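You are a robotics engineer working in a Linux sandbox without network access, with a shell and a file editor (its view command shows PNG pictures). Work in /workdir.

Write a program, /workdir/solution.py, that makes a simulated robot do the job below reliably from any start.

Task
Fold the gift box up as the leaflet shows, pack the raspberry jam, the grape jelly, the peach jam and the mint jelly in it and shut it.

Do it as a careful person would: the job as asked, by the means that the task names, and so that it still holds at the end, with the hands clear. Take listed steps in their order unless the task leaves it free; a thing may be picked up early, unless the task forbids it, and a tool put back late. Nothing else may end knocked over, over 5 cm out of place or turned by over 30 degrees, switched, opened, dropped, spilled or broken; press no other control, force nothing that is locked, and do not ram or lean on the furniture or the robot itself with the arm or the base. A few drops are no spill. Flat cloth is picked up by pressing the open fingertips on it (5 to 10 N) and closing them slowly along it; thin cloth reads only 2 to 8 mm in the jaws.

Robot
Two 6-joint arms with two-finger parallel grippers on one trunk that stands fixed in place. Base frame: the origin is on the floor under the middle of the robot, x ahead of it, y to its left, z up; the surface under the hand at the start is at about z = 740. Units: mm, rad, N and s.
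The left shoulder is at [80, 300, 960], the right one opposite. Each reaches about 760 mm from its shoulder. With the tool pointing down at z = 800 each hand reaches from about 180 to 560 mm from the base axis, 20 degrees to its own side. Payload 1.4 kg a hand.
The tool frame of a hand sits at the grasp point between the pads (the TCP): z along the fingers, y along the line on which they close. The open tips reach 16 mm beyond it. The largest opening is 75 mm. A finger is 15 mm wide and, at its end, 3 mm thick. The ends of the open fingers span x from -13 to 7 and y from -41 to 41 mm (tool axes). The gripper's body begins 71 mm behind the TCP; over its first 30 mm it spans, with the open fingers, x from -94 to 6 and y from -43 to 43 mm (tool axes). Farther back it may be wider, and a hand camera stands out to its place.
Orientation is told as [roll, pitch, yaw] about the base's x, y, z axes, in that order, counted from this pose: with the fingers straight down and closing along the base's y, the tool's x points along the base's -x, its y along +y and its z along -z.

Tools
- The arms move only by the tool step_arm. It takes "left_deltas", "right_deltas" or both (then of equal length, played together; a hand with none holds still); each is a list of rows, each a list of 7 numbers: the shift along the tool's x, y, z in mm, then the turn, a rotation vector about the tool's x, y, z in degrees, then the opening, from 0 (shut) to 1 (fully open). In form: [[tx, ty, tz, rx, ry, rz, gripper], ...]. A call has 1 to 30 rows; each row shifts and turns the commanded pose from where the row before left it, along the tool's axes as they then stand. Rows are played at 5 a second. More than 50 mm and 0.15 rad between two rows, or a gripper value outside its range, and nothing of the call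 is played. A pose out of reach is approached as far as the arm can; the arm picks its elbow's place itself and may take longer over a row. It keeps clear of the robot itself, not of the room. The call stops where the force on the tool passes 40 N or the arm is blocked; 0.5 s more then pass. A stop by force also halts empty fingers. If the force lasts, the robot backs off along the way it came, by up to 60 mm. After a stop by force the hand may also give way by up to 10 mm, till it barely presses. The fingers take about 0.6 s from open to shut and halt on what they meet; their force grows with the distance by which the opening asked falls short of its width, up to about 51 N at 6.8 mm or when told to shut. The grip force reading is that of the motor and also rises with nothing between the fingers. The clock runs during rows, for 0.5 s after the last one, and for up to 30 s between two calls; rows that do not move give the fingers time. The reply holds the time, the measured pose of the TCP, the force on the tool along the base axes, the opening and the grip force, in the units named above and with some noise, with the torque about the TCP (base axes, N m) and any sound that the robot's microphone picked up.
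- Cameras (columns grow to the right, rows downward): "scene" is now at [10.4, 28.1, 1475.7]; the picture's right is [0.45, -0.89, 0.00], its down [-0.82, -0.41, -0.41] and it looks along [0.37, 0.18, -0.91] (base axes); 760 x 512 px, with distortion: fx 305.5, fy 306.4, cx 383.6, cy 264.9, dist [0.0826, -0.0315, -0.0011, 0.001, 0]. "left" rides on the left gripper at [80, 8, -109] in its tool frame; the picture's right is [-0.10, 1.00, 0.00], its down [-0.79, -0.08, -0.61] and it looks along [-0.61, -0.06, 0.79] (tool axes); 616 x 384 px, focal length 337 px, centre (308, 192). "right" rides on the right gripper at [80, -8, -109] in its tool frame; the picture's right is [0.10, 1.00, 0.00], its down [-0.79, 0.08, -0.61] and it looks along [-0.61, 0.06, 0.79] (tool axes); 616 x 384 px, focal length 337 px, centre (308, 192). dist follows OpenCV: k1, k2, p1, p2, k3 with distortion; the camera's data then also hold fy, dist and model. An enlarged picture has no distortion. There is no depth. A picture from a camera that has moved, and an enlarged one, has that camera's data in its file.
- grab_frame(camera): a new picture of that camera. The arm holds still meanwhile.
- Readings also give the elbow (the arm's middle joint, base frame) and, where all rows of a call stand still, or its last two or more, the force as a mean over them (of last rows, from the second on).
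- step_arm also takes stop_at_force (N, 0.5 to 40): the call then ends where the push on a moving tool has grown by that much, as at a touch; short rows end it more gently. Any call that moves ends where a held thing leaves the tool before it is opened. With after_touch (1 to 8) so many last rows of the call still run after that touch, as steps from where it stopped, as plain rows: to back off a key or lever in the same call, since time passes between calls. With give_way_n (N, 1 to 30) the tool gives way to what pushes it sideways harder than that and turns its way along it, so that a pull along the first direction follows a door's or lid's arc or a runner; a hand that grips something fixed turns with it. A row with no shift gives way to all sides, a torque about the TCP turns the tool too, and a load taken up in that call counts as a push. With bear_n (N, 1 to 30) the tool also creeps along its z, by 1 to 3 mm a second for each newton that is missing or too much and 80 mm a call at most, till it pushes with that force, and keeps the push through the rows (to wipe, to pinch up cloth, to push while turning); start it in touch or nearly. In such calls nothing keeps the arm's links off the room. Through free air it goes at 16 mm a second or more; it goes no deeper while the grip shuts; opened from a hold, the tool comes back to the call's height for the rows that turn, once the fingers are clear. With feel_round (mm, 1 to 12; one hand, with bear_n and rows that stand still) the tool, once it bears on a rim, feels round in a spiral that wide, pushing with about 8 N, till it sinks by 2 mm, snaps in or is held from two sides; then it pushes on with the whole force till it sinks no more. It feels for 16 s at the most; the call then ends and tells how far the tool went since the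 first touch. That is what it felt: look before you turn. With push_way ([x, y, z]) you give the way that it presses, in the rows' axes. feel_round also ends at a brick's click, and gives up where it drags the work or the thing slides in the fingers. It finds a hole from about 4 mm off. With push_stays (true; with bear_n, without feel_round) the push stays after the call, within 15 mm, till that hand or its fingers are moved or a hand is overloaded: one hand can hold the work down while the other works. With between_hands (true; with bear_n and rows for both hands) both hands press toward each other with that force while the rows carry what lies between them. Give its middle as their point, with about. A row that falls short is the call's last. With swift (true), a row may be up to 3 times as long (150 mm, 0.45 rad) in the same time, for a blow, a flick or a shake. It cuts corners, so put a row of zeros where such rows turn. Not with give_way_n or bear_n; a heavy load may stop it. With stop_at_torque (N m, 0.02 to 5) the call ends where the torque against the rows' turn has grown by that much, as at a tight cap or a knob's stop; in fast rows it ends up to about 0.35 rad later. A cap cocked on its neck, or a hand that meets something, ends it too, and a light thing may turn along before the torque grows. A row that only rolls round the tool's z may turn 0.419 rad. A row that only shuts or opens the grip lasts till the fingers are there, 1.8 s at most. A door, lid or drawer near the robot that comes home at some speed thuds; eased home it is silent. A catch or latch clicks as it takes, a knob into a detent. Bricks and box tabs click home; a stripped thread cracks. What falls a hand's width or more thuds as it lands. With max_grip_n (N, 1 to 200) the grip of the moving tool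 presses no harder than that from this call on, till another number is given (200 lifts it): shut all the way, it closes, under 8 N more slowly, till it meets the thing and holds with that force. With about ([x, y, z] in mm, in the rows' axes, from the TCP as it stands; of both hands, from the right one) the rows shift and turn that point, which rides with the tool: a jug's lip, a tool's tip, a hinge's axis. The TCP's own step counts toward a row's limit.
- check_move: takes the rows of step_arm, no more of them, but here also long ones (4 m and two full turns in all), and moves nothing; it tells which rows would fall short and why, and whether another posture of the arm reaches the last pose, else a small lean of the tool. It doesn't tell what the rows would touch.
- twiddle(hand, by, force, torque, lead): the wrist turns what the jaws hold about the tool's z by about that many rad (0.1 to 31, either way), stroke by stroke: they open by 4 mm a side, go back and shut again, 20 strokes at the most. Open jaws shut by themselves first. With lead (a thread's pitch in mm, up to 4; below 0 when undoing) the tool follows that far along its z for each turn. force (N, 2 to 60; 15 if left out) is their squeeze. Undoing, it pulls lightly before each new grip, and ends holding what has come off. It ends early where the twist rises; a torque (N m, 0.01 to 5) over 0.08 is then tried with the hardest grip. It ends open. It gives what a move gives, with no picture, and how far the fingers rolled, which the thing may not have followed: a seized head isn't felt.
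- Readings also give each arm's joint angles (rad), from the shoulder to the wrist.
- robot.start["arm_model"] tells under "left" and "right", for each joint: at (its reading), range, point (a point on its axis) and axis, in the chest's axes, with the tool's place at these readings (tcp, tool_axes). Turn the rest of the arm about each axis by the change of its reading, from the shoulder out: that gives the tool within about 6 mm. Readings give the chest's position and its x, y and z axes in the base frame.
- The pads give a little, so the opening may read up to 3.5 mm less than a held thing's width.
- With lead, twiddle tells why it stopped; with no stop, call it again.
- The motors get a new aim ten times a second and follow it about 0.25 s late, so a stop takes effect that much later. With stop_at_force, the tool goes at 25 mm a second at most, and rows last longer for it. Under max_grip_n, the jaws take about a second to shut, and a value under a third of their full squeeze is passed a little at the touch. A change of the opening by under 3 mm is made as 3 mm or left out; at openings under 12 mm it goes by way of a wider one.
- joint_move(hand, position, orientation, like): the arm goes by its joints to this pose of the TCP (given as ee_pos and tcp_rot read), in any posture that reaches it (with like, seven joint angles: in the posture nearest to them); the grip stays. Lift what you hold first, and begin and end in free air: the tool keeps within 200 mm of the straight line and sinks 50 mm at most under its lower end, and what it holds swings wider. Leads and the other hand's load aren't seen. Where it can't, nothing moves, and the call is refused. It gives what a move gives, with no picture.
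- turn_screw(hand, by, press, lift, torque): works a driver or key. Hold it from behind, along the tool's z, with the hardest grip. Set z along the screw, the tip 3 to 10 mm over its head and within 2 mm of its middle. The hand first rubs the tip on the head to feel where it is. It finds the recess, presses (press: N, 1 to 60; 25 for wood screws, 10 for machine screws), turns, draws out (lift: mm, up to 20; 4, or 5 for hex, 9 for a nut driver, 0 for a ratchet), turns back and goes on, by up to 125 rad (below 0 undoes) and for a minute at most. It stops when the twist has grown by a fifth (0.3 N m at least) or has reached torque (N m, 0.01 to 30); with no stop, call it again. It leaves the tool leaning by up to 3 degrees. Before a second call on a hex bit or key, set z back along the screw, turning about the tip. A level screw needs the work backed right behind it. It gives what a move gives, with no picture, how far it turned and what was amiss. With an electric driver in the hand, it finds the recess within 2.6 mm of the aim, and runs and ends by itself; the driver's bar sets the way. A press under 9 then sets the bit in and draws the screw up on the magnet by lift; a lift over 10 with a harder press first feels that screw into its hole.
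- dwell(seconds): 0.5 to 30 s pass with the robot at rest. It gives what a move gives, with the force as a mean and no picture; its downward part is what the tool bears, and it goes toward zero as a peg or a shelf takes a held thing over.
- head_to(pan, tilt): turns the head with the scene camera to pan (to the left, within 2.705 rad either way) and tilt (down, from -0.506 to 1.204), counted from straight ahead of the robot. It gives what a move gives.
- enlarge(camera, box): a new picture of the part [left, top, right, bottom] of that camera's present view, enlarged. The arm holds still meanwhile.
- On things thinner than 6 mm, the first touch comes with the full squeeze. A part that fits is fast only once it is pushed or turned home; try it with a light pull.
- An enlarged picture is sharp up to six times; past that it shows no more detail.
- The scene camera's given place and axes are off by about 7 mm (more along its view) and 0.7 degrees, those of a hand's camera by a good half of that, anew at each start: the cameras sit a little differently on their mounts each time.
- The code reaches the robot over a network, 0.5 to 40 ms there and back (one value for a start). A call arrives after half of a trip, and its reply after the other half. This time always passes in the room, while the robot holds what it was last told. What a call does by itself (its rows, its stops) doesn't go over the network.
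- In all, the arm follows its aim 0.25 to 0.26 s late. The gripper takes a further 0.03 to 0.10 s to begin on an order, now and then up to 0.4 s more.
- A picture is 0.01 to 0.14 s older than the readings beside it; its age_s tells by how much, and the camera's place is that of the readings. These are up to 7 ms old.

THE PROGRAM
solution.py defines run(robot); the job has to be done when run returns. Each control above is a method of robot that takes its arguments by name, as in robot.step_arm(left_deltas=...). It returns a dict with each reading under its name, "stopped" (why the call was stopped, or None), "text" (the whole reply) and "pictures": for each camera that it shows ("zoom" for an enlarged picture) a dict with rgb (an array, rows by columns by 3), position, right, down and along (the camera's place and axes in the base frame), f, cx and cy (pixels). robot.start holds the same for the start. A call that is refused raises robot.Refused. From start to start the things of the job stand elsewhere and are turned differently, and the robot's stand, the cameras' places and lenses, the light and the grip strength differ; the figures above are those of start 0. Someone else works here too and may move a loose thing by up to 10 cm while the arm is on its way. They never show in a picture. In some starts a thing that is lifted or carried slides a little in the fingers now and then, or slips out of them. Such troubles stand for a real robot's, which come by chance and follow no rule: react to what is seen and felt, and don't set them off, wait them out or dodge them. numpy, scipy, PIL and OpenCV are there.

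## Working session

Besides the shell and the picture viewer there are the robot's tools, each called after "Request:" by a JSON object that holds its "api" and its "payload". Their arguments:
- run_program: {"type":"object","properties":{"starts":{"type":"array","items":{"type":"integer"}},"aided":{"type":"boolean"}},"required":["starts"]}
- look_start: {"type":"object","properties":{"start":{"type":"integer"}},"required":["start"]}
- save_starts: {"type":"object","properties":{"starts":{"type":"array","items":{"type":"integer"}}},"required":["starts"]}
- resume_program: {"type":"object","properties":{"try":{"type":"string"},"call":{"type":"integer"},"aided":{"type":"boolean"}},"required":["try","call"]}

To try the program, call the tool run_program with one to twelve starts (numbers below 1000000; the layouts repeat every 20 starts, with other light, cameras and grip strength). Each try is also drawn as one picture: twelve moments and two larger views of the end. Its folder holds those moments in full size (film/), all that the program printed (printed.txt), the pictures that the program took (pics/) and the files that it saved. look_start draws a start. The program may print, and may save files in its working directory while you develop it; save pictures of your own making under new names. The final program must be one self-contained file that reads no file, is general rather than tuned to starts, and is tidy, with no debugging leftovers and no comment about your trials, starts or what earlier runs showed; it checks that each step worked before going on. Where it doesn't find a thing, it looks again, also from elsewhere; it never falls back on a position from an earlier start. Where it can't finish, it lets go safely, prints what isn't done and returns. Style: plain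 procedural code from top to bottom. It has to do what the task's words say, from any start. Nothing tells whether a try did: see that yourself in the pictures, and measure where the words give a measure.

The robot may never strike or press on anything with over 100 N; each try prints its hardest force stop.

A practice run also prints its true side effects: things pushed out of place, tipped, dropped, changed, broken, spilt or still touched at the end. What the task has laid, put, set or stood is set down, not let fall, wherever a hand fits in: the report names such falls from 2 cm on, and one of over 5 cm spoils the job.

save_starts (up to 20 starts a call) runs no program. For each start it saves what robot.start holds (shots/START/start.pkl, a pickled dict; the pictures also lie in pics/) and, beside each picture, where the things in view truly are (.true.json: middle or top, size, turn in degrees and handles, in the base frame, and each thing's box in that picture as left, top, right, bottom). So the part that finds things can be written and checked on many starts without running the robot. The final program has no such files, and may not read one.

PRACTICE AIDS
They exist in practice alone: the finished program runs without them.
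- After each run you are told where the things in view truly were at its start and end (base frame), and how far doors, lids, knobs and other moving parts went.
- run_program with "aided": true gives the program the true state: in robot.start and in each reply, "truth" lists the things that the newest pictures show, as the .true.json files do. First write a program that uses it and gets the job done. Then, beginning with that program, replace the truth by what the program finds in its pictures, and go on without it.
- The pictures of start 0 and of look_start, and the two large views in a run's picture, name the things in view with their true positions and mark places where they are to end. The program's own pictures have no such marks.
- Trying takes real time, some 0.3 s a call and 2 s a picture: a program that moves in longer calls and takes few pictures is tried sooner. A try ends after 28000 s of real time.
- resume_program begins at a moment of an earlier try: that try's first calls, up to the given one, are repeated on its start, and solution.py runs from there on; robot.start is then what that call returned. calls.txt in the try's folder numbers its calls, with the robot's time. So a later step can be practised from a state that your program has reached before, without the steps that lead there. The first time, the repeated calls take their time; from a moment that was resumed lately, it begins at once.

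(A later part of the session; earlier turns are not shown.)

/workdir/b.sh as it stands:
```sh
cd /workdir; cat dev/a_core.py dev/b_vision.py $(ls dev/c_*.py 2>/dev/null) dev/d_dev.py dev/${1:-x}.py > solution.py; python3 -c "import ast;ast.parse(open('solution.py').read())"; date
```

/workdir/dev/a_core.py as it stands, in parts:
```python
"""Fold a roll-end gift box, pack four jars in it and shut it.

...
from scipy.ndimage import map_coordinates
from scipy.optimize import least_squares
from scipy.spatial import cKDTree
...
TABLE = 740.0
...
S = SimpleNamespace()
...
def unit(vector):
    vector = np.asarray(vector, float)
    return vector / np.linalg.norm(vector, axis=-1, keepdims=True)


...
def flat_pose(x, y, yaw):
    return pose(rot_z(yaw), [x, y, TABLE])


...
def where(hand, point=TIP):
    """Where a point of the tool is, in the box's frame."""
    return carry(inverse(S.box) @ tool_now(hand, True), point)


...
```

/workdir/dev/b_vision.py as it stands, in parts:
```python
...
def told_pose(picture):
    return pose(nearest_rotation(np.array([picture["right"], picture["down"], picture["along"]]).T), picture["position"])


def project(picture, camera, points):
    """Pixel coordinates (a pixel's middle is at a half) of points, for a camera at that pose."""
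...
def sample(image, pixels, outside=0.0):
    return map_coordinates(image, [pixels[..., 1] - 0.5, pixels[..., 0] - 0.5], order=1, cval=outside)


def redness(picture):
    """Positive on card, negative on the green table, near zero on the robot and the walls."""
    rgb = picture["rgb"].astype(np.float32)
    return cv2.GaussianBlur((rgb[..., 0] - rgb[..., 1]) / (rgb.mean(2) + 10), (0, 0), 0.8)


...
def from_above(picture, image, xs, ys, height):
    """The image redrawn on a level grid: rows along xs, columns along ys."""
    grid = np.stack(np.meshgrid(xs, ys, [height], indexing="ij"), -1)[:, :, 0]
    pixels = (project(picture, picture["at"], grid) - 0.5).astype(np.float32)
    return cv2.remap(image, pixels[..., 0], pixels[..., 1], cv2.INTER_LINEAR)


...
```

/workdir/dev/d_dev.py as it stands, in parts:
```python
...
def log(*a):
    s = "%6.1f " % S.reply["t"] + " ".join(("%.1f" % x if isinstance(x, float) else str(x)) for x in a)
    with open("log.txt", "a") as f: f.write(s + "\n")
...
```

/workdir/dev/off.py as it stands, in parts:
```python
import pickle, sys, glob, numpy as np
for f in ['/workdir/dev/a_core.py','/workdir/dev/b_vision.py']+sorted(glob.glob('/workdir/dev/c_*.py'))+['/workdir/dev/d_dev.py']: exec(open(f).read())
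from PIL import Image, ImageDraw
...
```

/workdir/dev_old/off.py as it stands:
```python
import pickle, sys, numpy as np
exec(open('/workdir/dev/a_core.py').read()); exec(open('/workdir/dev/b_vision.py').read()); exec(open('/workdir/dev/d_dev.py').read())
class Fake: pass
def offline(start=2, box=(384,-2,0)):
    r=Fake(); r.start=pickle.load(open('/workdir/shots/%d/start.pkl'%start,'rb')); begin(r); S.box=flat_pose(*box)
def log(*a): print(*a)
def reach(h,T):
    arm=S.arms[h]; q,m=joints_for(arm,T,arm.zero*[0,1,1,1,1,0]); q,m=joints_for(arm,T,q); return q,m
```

View /tmp/a.png

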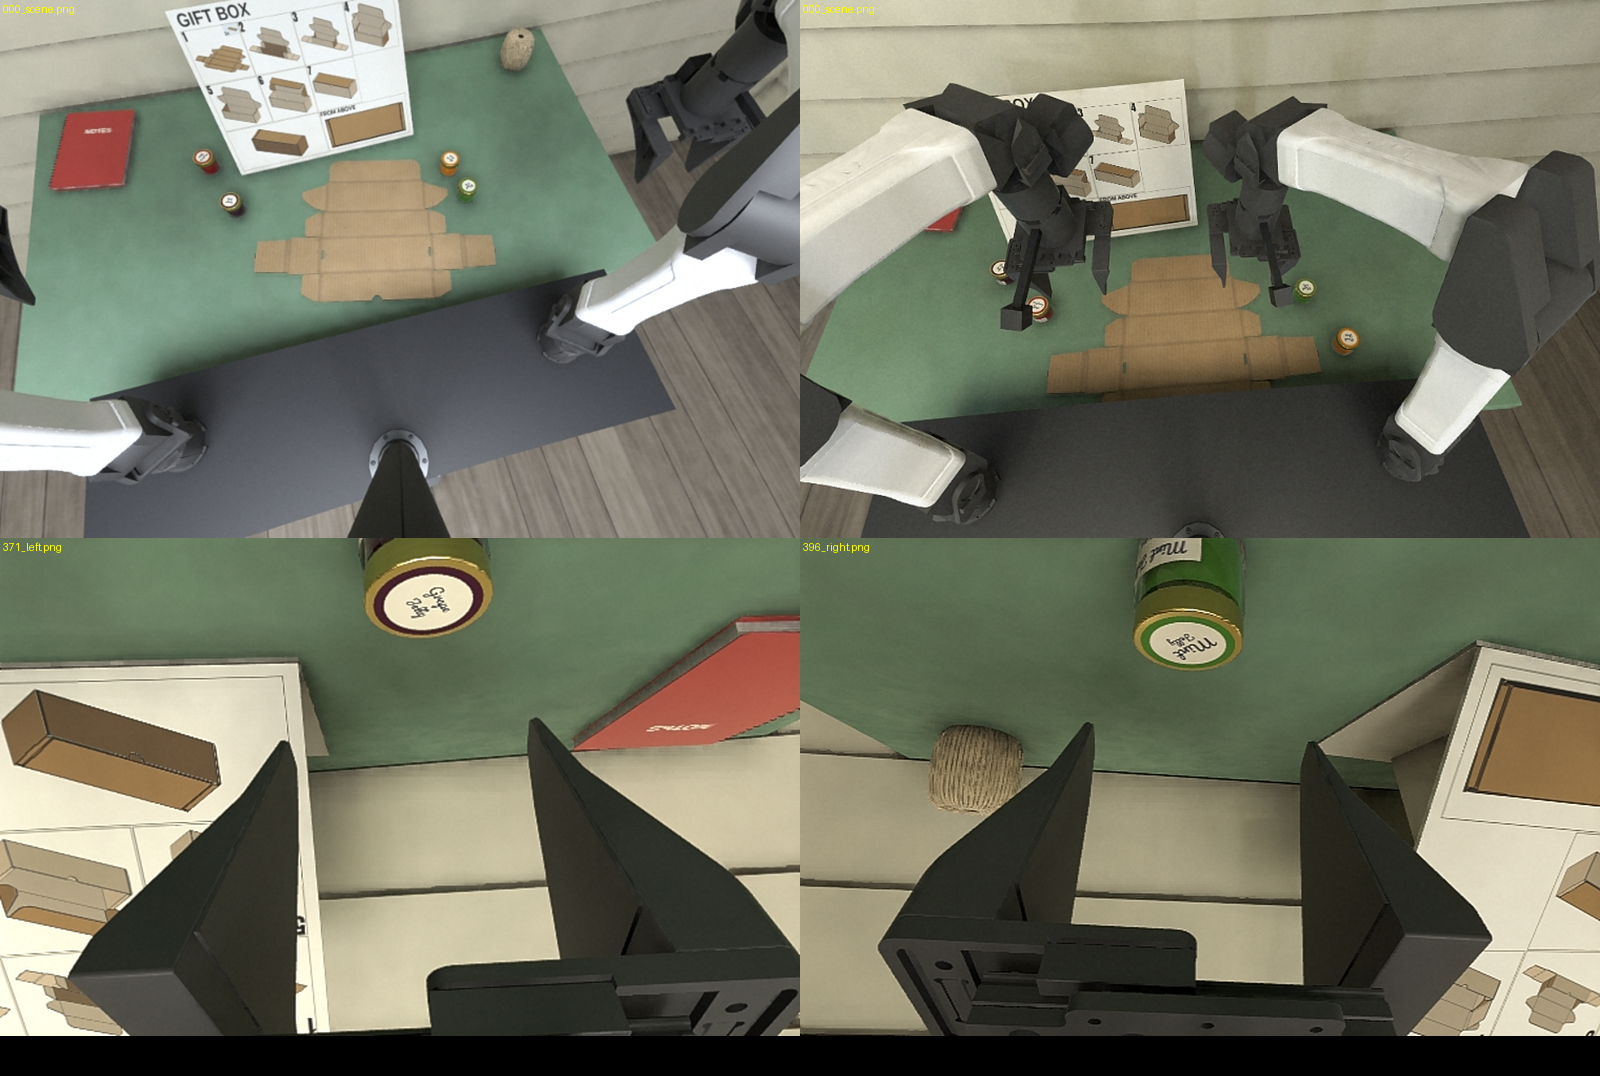

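```bash
cd /workdir; cat > /tmp/leaf.py <<'E'
exec(open('/workdir/dev/off.py').read())
def ray(p,uv):
    K=np.array([[p['f'],0,p['cx']],[0,p['fy'],p['cy']],[0,0,1]]); n=cv2.undistortPoints(np.array([[uv]],float),K,np.array(p['dist']))[0,0]
    return told_pose(p)[:3,:3]@np.r_[n,1]
for s,pts in ((4,[(241,174),(414,134),(166,11)]),(14,[(1197-800,226),(1003-800,240),(1184-800,79)])):
    p=dict(pickle.load(open('/workdir/shots/%d/start.pkl'%s,'rb'))['pictures']['scene']); c=np.array(p['position'])
    r=[ray(p,np.array(q)*760/800) for q in pts]
    a,b=[c+v*(745-c[2])/v[2] for v in r[:2]]; e=unit(b-a); t=((a-c)@e)/(r[2]@e); top=c+t*r[2]
    print(a,b,np.linalg.norm(a-b),top,np.linalg.norm(top-a),np.degrees(np.arcsin(unit(top-a)[2])))
E
python3 /tmp/leaf.py
```

```text
[638.2 223.7 745. ] [ 655.2 -205.7  745. ] 429.7262277693535 [ 796.1  230.  1005.6] 304.7801858055409 58.75399679491788
[573.3 -37.1 745. ] [569.1 402.4 745. ] 439.5633983273309 [913.4 -33.9 877.3] 364.92681770624046 21.264199149293773
```

```bash
cd /workdir; cat > dev/b_wthings.py <<'E'


# ---------------------------------------------------------------- the jars and the leaflet in pictures

JAR_HEIGHT = 42.0
JAR_WIDTH = 43.0
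# The colour of the ring on each jar's lid, as a share of its label's white.
FLAVOURS = {"raspberry jam": (0.62, 0.20, 0.17), "grape jelly": (0.33, 0.20, 0.22),
            "peach jam": (0.90, 0.60, 0.24), "mint jelly": (0.42, 0.56, 0.25)}


def circle(radius, count=24):
    angles = np.linspace(0, 2 * np.pi, count, endpoint=False)
    return radius * np.c_[np.cos(angles), np.sin(angles), np.zeros(count)]


def colours_at(picture, points):
    pixels = project(picture, picture["at"], points)
    return np.stack([sample(picture["rgb"][..., k].astype(np.float32), pixels) for k in range(3)], -1)


def spot_lids(picture, middle, size, height=TABLE + JAR_HEIGHT):
    """The lids within a square of the table, as {flavour: (x, y)}: a white label in a coloured ring in a gold rim."""
    xs, ys = (np.arange(centre - size, centre + size, 1.0) for centre in middle)
    view = from_above(picture, picture["rgb"].min(2).astype(np.float32), xs, ys, height)
    view = cv2.morphologyEx(view, cv2.MORPH_CLOSE, cv2.getStructuringElement(cv2.MORPH_ELLIPSE, (5, 5)))
    radius = np.hypot(*np.mgrid[-21:22, -21:22])
    model = np.where(radius < 21, np.clip(15.3 - radius, 0, 1) - 0.5, 0).astype(np.float32)
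    score = cv2.GaussianBlur(cv2.matchTemplate(view, model, cv2.TM_CCOEFF_NORMED), (0, 0), 0.7)
    peaks = np.argwhere((score > 0.55) & (score == cv2.dilate(score, np.ones((25, 25), np.uint8))))
    lids = []
    for row, column in peaks:
        place = np.array([xs[row + 21], ys[column + 21], height])
        white = np.percentile(colours_at(picture, place + circle(11)), 75, axis=0) + 1
        ring, rim = (colours_at(picture, place + circle(radius)) / white for radius in (16.7, 19.8))
        golden = np.mean((rim[:, 0] > rim[:, 2] + 0.12) & (rim[:, 1] > rim[:, 2] + 0.05))
        log("lid", place[:2], "score %.2f gold %.2f" % (score[row, column], golden), (100 * np.median(ring, axis=0)).round(), white) if VERBOSE else 0  # dev
        if golden > 0.7 and np.mean(ring[:, 2] < 0.6) > 0.8:
            lids.append((tuple(place[:2]), np.median(ring, axis=0)))
    costs = np.array([[np.linalg.norm(ring - colour) for colour in FLAVOURS.values()] for _, ring in lids]).reshape(-1, 4)
    return {list(FLAVOURS)[flavour]: lids[lid][0] for lid, flavour in zip(*linear_sum_assignment(costs))}


def spot_leaflet(picture):
    """Points on the leaflet, which leans back on its stand behind the blank; none if it isn't seen."""
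    xs, ys = np.arange(S.box[0, 3] + 200, S.box[0, 3] + 480, 3.0), np.arange(-520, 700, 3.0)
    rgb = from_above(picture, picture["rgb"], xs, ys, TABLE + 3).astype(np.float32)
    pale = rgb.min(2) > np.maximum(0.75 * rgb.max(2), 0.62 * np.percentile(rgb.min(2), 97))
    _, labels, stats, _ = cv2.connectedComponentsWithStats(cv2.morphologyEx(np.uint8(pale), cv2.MORPH_CLOSE, np.ones((3, 3))))
    green = from_above(picture, redness(picture), xs, ys, TABLE) < -0.08
    sheet = (stats[labels, cv2.CC_STAT_AREA] > 600) & (labels > 0)
    rows = sheet.argmax(0)
    columns = np.nonzero((rows > 4) & green[rows - 4, np.arange(len(ys))])[0]
    foot, best = np.c_[xs[rows[columns]], ys[columns]], np.zeros((0, 2))
    for slope in np.arange(-0.35, 0.36, 0.02):
        offsets = foot[:, 0] - slope * foot[:, 1]
        agree = (np.abs(offsets[:, None] - offsets) < 4) & (np.abs(foot[:, 1:] - foot[:, 1]) < 430)
        if len(foot) and agree.sum(1).max() > len(best):
            best = foot[agree[agree.sum(1).argmax()]]
    if len(best) < 40:
        return np.zeros((0, 3))
    slope, offset = np.polyfit(best[:, 1], best[:, 0], 1)
    low, high = np.percentile(best[:, 1], [1, 99])
    return np.array([[offset + slope * y + 0.5 * up, y - slope * 0.5 * up, TABLE + 0.86 * up]
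                     for y in np.arange(min(low, high - 430), max(high, low + 430) + 1, 15) for up in range(0, 305, 15)])
E
sed -i 's/^from scipy.optimize import least_squares/from scipy.optimize import least_squares, linear_sum_assignment/' dev/a_core.py
sed -i 's#dev/b_vision.py#$(ls dev/b_*.py)#' b.sh
sed -i "s#\['/workdir/dev/a_core.py','/workdir/dev/b_vision.py'\]#['/workdir/dev/a_core.py']+sorted(glob.glob('/workdir/dev/b_*.py'))#" dev/off.py
echo "VERBOSE = False" >> dev/d_dev.py
cat > /tmp/t.py <<'E'
exec(open('/workdir/dev/off.py').read())
import json,time
def loadpic(f):
    p=json.load(open(f[:-4]+'.json')); p['rgb']=np.array(Image.open(f).convert('RGB')); p['at']=told_pose(p); return p
for s in range(20):
    p=dict(pickle.load(open('/workdir/shots/%d/start.pkl'%s,'rb'))['pictures']['scene']); p['at']=told_pose(p)
    T=json.load(open('/workdir/shots/%d/pics/000_scene.true.json'%s)); T={x['name']:x.get('centre') for x in T}
    S.box=flat_pose(*T['gift box'][:2],0); t=time.time()
    J=spot_lids(p,(430,0),600); L=spot_leaflet(p); L0=L[L[:,2]<741]
    print(s,{k[:1]:np.round(np.subtract(v,T[k][:2])).tolist() if k in T else v for k,v in J.items()},[k[:1] for k in FLAVOURS if k in T and k not in J],L0[[0,-1],:2].round().tolist() if len(L0) else None)
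VERBOSE=True
for f in sorted(glob.glob('/workdir/runs/041_start2/pics/*_left.png')+glob.glob('/workdir/runs/041_start2/pics/*_right.png')):
    p=loadpic(f); print(f[-13:],list(spot_lids(p,p['at'][:2,3]+[150,0],150)))
p=loadpic('/workdir/runs/006_start2/pics/004_zoom.png'); print(list(spot_lids(p,(430,0),500)))
E
python3 /tmp/t.py
```

```text
Traceback (most recent call last):
  File "/tmp/t.py", line 7, in <module>
    T=json.load(open('/workdir/shots/%d/pics/000_scene.true.json'%s)); T={x['name']:x.get('centre') for x in T}
                                                                          ~^^^^^^^^
TypeError: string indices must be integers, not 'str'
```

```bash
cd /workdir; sed -i "s/for x in T}/for x in T['things']}/" /tmp/t.py; python3 /tmp/t.py
```

```text
0 {'p': [18.0, 8.0], 'm': [152.0, 416.0]} ['r', 'g'] [[718.0, -60.0], [733.0, 390.0]]
1 {'g': [-270.0, -73.0], 'p': [-8.0, 11.0]} ['r', 'm'] [[628.0, -91.0], [691.0, 344.0]]
2 {'p': [2.0, 2.0], 'm': [-110.0, 578.0]} ['r', 'g'] [[623.0, -281.0], [711.0, 304.0]]
3 {'m': [216.0, 496.0]} ['r', 'g', 'p'] [[712.0, -210.0], [654.0, 240.0]]
4 {'p': [14.0, 7.0], 'm': [233.0, 574.0]} ['r', 'g'] [[656.0, -210.0], [636.0, 225.0]]
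5 {'p': [-6.0, 8.0]} ['r', 'g', 'm'] [[647.0, -191.0], [552.0, 334.0]]
6 {'p': [12.0, -13.0]} ['r', 'g', 'm'] [[592.0, -277.0], [605.0, 353.0]]
7 {'m': [-131.0, 721.0], 'r': [0.0, 12.0], 'p': [-1.0, 18.0]} ['g'] [[599.0, -370.0], [584.0, 245.0]]
8 {'r': [-10.0, -3.0], 'p': [-11.0, -9.0]} ['g', 'm'] [[637.0, -457.0], [601.0, 158.0]]
9 {'m': [-191.0, 579.0], 'p': [5.0, -9.0]} ['r', 'g'] [[615.0, -430.0], [695.0, 110.0]]
10 {'r': [2.0, 2.0]} ['g', 'p', 'm'] [[632.0, -122.0], [661.0, 373.0]]
11 {'p': [3.0, -6.0]} ['r', 'g', 'm'] [[546.0, -380.0], [611.0, 220.0]]
12 {'m': [-225.0, 628.0], 'p': [-6.0, 7.0]} ['r', 'g'] [[676.0, -60.0], [676.0, 375.0]]
13 {'p': [-13.0, 6.0]} ['r', 'g', 'm'] [[747.0, -183.0], [720.0, 612.0]]
14 {'p': [-2.0, 7.0]} ['r', 'g', 'm'] [[612.0, -392.0], [561.0, 148.0]]
15 {'m': [-172.0, 554.0], 'p': [-10.0, 9.0]} ['g'] [[661.0, -215.0], [661.0, 340.0]]
16 {'m': [-11.0, 8.0]} ['r', 'g', 'p'] None
17 {'p': [-3.0, 10.0], 'm': [-80.0, 542.0]} ['r', 'g'] [[595.0, -150.0], [622.0, 420.0]]
18 {'m': [18.0, -2.0], 'r': [13.0, -4.0]} ['g', 'p'] [[620.0, -237.0], [625.0, 213.0]]
19 {'m': [-44.0, 101.0]} ['r', 'g', 'p'] [[702.0, -350.0], [728.0, 220.0]]
lid [495.9 378.1] score 0.81 gold 0.54 [59. 19. 16.] [255.3 247.8 217.1]
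lid [581.9 291.1] score 0.75 gold 0.50 [39. 34. 24.] [241.7 230.6 198.3]
/354_left.png []
lid [551.5 438.6] score 0.75 gold 0.46 [54. 32. 22.] [219.4 209.3 177.1]
lid [582.5 294.6] score 0.76 gold 0.58 [36. 29. 20.] [224.  213.5 183.7]
/357_left.png []
lid [557.  439.9] score 0.81 gold 0.54 [59. 15. 16.] [222.1 212.3 180.2]
/359_left.png []
lid [586.9 293.8] score 0.79 gold 0.54 [29. 15. 22.] [245.2 234.3 199.8]
/371_left.png []
lid [ 519.8 -424. ] score 0.75 gold 1.00 [89. 58. 25.] [237.7 226.9 194.4]
lid [ 548.8 -378. ] score 0.62 gold 0.00 [31. 40. 25.] [192.4 186.8 156.4]
lid [ 623.8 -347. ] score 0.66 gold 0.83 [70. 77. 65.] [230.2 220.1 187.2]
383_right.png ['peach jam']
lid [ 611.8 -353.4] score 0.74 gold 1.00 [34. 52. 23.] [203.5 193.1 161.8]
396_right.png ['mint jelly']
lid [483. 225.] score 0.84 gold 1.00 [54. 16. 14.] [230.7 215.6 181.4]
lid [602. 294.] score 0.82 gold 1.00 [26. 14. 13.] [208.7 194.3 162.1]
['raspberry jam', 'grape jelly']
```

```bash
cd /workdir; cat >> dev/off.py <<'E'
import json,time
def loadpic(f):
    p=json.load(open(f[:-4]+'.json')); p['rgb']=np.array(Image.open(f).convert('RGB')); p['at']=told_pose(p); return p
E
cat > /tmp/t.py <<'E'
exec(open('/workdir/dev/off.py').read())
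T=[]
for f,c in (('006_start2/pics/004_zoom',(483,225)),('006_start2/pics/004_zoom',(602,294)),('041_start2/pics/359_left',(557,440)),('041_start2/pics/383_right',(519.8,-424)),('041_start2/pics/396_right',(611.8,-353.4))):
    p=loadpic('/workdir/runs/'+f+'.png'); im=from_above(p,p['rgb'],np.arange(30,-30,-.2)+c[0],np.arange(30,-30,-.2)+c[1],782).copy()
    for r in (14.8,16.7,19.8): 
        for a in np.arange(0,6.28,.4): cv2.circle(im,(int(150+5*r*np.cos(a)),int(150+5*r*np.sin(a))),1,(0,0,255),-1)
    T.append(im)
Image.fromarray(np.hstack(T)).save('/tmp/a.png')
E
python3 /tmp/t.py
```

```text
(no output)
```

View /tmp/a.png

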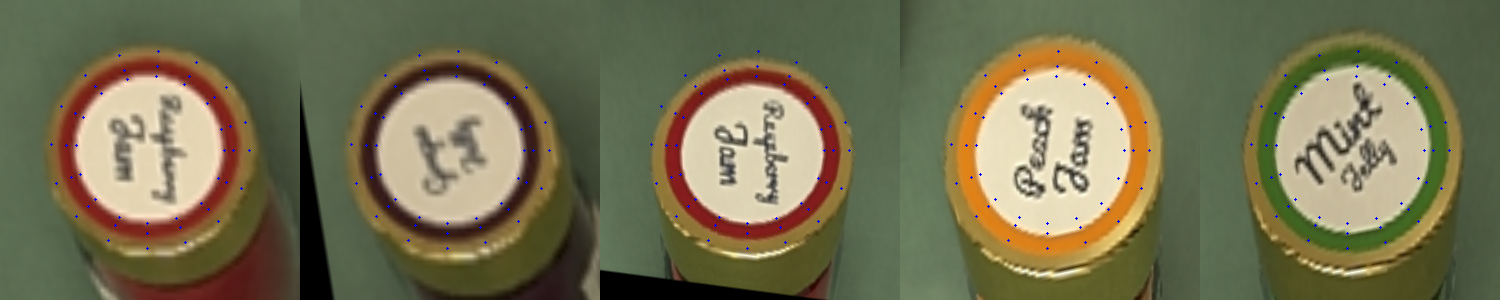

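```bash
cd /workdir; sed -n '/^def run/,$p' runs/041_start2/solution.py | head -60; grep -n "click\|pinch\|drag" runs/041_start2/log.txt | cut -c1-200 | head -20; for r in 031 032 034 036; do echo "--- $r"; sed -n '/^def run/,$p' runs/${r}_start2/solution.py | head -14; done; tail -n 12 runs/041_start2/calls.txt | head -3
```

```text
def run(robot):
    load_state(robot, "036_start2/s6")
    hand, holder, side, grip = "left", "right", 1, S.grip
    def rs(gap, z, y=None):
        s = roll_station(hand, 10, y or 124 - max(gap, 10), z, 0, 35, max(gap, 10)); s.gap = gap; return s
    go(hand, rs(26, 32), rs(18, 34)); st(hand, "up")
    for force in (20, 35, 200):
        go(hand, rs(0, 34), max_grip_n=force); st(hand, "pinch %.1f" % S.reply["left_grip_force"])
        for z in (28, 22, 16, 10):
            go(hand, rs(0, z), pace=4); st(hand, "drag")
            if truth_angles().get("left top", 0) > 84: break
        here = tool_now(hand, True)
        go(hand, here)
        if truth_angles().get("left top", 0) > 76: break
        go(hand, rs(0, 34), max_grip_n=4); st(hand, "again")
    go(hand, to(gap=30), max_grip_n=200); go(hand, backed(S.arms[hand].aim, 90)); st(hand, "off"); snap("", (60, 70), (0, 120))
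    leave_front_wall(holder, grip); S.angles.update(BUILT); S.angles["back"] = 75
    S.jars = {"r": (502, 373), "g": (597, 288), "p": (500, -422), "m": (593, -352)}
    park(*HANDS); sync("rolled"); S.angles.update(BUILT); S.angles["back"] = 75
    lock_back_wall()
    park(*HANDS); sync("locked"); S.angles.update(BUILT); save_state("s11")
    for hand, name, lower, y in (("left", "r", 58, 75), ("left", "g", 8, 27), ("right", "p", -40, -18), ("right", "m", -71, -68)):
        pick_jar(hand, name, PACK_LEAN); pack_jar(hand, lower, y)
        if name in "m": park(*HANDS); sync("packed"); jars_now()
    S.angles = dict(BUILT); save_state("s12")
    hold_tuck("right"); fold_flap("left", wing_station, WING_PATH); S.angles["left wing"] = 90; leave_tuck("right"); park("right")
    hold_tuck("left"); fold_flap("right", wing_station, WING_PATH); S.angles["right wing"] = 90; park("right"); save_state("s13")
    fold_tuck("left"); S.angles["tuck"] = 62; save_state("s14")
    shut_lid("left"); park("left"); sync("shut")
2: 376.0 pinch 10.3 l 9,119,34 e 1,0,0 F -2,1,0 g11 LI=108 LT=69  
3: 376.9 drag l 12,119,33 e -2,0,-5 F -5,1,13 g9 front=89 LI=110  
4: 377.8 drag l 17,118,33 e -7,1,-11 F -7,2,19 g9 LI=108 LT=72  
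5: 378.8 drag l 19,118,29 e -9,1,-13 F -11,1,25 g9 LI=100 LT=81  heard: click
6: 379.7 drag l 22,117,24 e -12,2,-14 F -11,2,26 g9   
--- 031
def run(robot):
    load_state(robot, "027_start2/s1"); S.angles["front"] = 81
    fold_back_wall(); park(*HANDS); sync("back"); save_state("s3")
    S.angles["back"] = truth_angles().get("back", 74)
    hold_floor("left", -15)
    for wall in ("front", "back"): fold_ear("right", wall); snap(wall)
    lift_off("left"); park(*HANDS); sync("ears"); save_state("s4")
--- 032
def run(robot):
    load_state(robot, "031_start2/s3"); S.angles["back"] = 78
    slide_box("left", flat_pose(395, 0, 0)); sync("slid"); save_state("s4")
    hold_floor("left", 0)
    for wall in ("front", "back"): fold_ear("right", wall); snap(wall, (100, 100), (0, -120))
    lift_off("left"); park(*HANDS); sync("ears"); save_state("s5")
--- 034
def run(robot):
    load_state(robot, "032_start2/s5"); S.angles.update(back=64, front=71)
    roll_side("right"); park(*HANDS); sync("rolled"); snap("roll", (60, 70), (0, -120)); save_state("s7")
--- 036
def run(robot):
    load_state(robot, "035_start2/s8"); S.angles.update(back=64, front=70)
    slide_box("right", flat_pose(395, 0, 0)); sync("slid")
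    hold_floor("right", 0)
    for wall in ("front", "back"): fold_ear("left", wall); snap(wall, (100, 100), (0, 120))
    lift_off("right"); park(*HANDS); sync("ears"); save_state("s8")
    roll_side("left"); park(*HANDS); sync("rolled"); snap("roll", (60, 70), (0, 120)); save_state("s9")
    lock_back_wall(); park(*HANDS); sync("end"); snap("roll", (50, 50), (0, 0)); save_state("s10")
423 576.7 s enlarge
424 577.8 s step_arm
425 578.5 s step_arm
```

```bash
cd /workdir; cp -r dev /tmp/dev_bak1; python3 - <<'E'
p='dev/b_wthings.py'; s=open(p).read()
a=s.index('FLAVOURS = {'); b=s.index('def circle')
s=s[:a]+'''FLAVOURS = {"raspberry jam": (0.57, 0.17, 0.15), "grape jelly": (0.28, 0.15, 0.17),
            "peach jam": (0.89, 0.58, 0.25), "mint jelly": (0.34, 0.52, 0.23)}


'''+s[b:]
a=s.index('def circle'); b=s.index('def spot_leaflet')
s=s[:a]+'''def circle(radius, count=24):
    angles = np.linspace(0, 2 * np.pi, count, endpoint=False)
    return np.reshape(radius, (-1, 1)) * np.c_[np.cos(angles), np.sin(angles), np.zeros(count)]


def colours_at(picture, points):
    pixels = project(picture, picture["at"], points)
    return np.stack([sample(picture["rgb"][..., k].astype(np.float32), pixels) for k in range(3)], -1)


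def read_lid(picture, place):
    """The middle of a lid near this place and its ring's colour, or None: a white label in a ring in a gold rim."""
    white = np.percentile(colours_at(picture, place + circle(11)), 75, axis=0) + 1
    radii = np.arange(19.5, 10, -0.25)
    pale = colours_at(picture, place + np.array([circle(radius) for radius in radii]))[..., 2] > 0.6 * white[2]
    edge = radii[(pale[:-4] & pale[2:-2] & pale[4:]).argmax(0)]
    edge = np.where(np.abs(edge - np.median(edge)) < 2.5, edge, np.median(edge))
    ring, rim = (colours_at(picture, place + circle(edge + beyond)) / white for beyond in (1.8, 4.5))
    golden = np.mean((rim[:, 0] > rim[:, 2] + 0.1) & (rim[:, 1] > rim[:, 2] + 0.03))
    if VERBOSE: log("lid", place[:2], "gold %.2f edge %.1f" % (golden, np.median(edge)), (100 * np.median(ring, axis=0)).round(), white)  # dev
    if golden < 0.65 or np.mean(ring[:, 2] < 0.55) < 0.8 or not 12.5 < np.median(edge) < 17.5:
        return None
    return tuple((place + 2 * circle(edge).mean(0))[:2]), np.median(ring, axis=0)


def spot_lids(picture, middle, size, height=TABLE + JAR_HEIGHT):
    """The jars that stand within a square of the table, as {flavour: (x, y)}."""
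    xs, ys = (np.arange(centre - size, centre + size, 1.0) for centre in middle)
    view = from_above(picture, picture["rgb"].min(2).astype(np.float32), xs, ys, height)
    view = cv2.morphologyEx(view, cv2.MORPH_CLOSE, cv2.getStructuringElement(cv2.MORPH_ELLIPSE, (5, 5)))
    radius = np.hypot(*np.mgrid[-21:22, -21:22])
    model = np.where(radius < 21, np.clip(15.3 - radius, 0, 1) - 0.5, 0).astype(np.float32)
    score = cv2.GaussianBlur(cv2.matchTemplate(view, model, cv2.TM_CCOEFF_NORMED), (0, 0), 0.7)
    peaks = np.argwhere((score > 0.55) & (score == cv2.dilate(score, np.ones((25, 25), np.uint8))) & (view[21:-21, 21:-21] > 20))
    lids = [lid for lid in (read_lid(picture, np.array([xs[row + 21], ys[column + 21], height])) for row, column in peaks) if lid]
    costs = np.array([[np.linalg.norm(ring - colour) for colour in FLAVOURS.values()] for _, ring in lids]).reshape(-1, 4)
    return {list(FLAVOURS)[flavour]: lids[lid][0] for lid, flavour in zip(*linear_sum_assignment(costs))}


'''+s[b:]
open(p,'w').write(s)
E
cat > /tmp/t.py <<'E'
exec(open('/workdir/dev/off.py').read())
VERBOSE=True
for f in sorted(glob.glob('/workdir/runs/041_start2/pics/*_left.png')+glob.glob('/workdir/runs/041_start2/pics/*_right.png')):
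    p=loadpic(f); print(f[-13:],list(spot_lids(p,p['at'][:2,3]+[150,0],150)))
p=loadpic('/workdir/runs/006_start2/pics/004_zoom.png'); t=time.time(); print(spot_lids(p,(430,0),500),time.time()-t)
p=loadpic('/workdir/runs/041_start2/pics/409_zoom.png'); print(spot_lids(p,(400,0),150,785))
E
python3 /tmp/t.py
```

```text
lid [495.9 378.1] gold 1.00 edge 13.8 [61. 15. 17.] [255.3 247.8 217.1]
lid [581.9 291.1] gold 0.62 edge 13.8 [28. 22. 15.] [241.7 230.6 198.3]
/354_left.png ['raspberry jam']
lid [551.5 438.6] gold 0.83 edge 13.9 [53. 17. 14.] [219.4 209.3 177.1]
lid [582.5 294.6] gold 0.67 edge 14.0 [27. 19. 16.] [224.  213.5 183.7]
/357_left.png ['raspberry jam', 'grape jelly']
lid [557.  439.9] gold 1.00 edge 14.1 [59. 14. 16.] [222.1 212.3 180.2]
/359_left.png ['raspberry jam']
lid [586.9 293.8] gold 1.00 edge 14.0 [28. 14. 22.] [245.2 234.3 199.8]
/371_left.png ['grape jelly']
lid [ 519.8 -424. ] gold 1.00 edge 16.0 [91. 55. 14.] [237.7 226.9 194.4]
lid [ 548.8 -378. ] gold 0.00 edge 15.2 [31. 41. 25.] [192.4 186.8 156.4]
lid [ 623.8 -347. ] gold 0.79 edge 16.6 [35. 45. 21.] [230.2 220.1 187.2]
383_right.png ['peach jam', 'mint jelly']
lid [ 611.8 -353.4] gold 1.00 edge 16.0 [32. 52. 22.] [203.5 193.1 161.8]
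396_right.png ['mint jelly']
lid [483. 225.] gold 1.00 edge 14.5 [54. 16. 14.] [230.7 215.6 181.4]
lid [602. 294.] gold 1.00 edge 14.5 [25. 14. 13.] [208.7 194.3 162.1]
{'raspberry jam': (np.float64(483.28558217310325), np.float64(225.31109769125723)), 'grape jelly': (np.float64(601.7560844935634), np.float64(294.03485484598906))} 0.13412833213806152
lid [408.  28.] gold 1.00 edge 14.5 [36. 19. 21.] [256.  255.8 244.7]
lid [411.  72.] gold 1.00 edge 14.5 [65. 19. 18.] [255.9 255.8 231.4]
{'grape jelly': (np.float64(407.5065867122845), np.float64(28.26403896115094)), 'raspberry jam': (np.float64(411.2333466327662), np.float64(71.99066067216492))}
```

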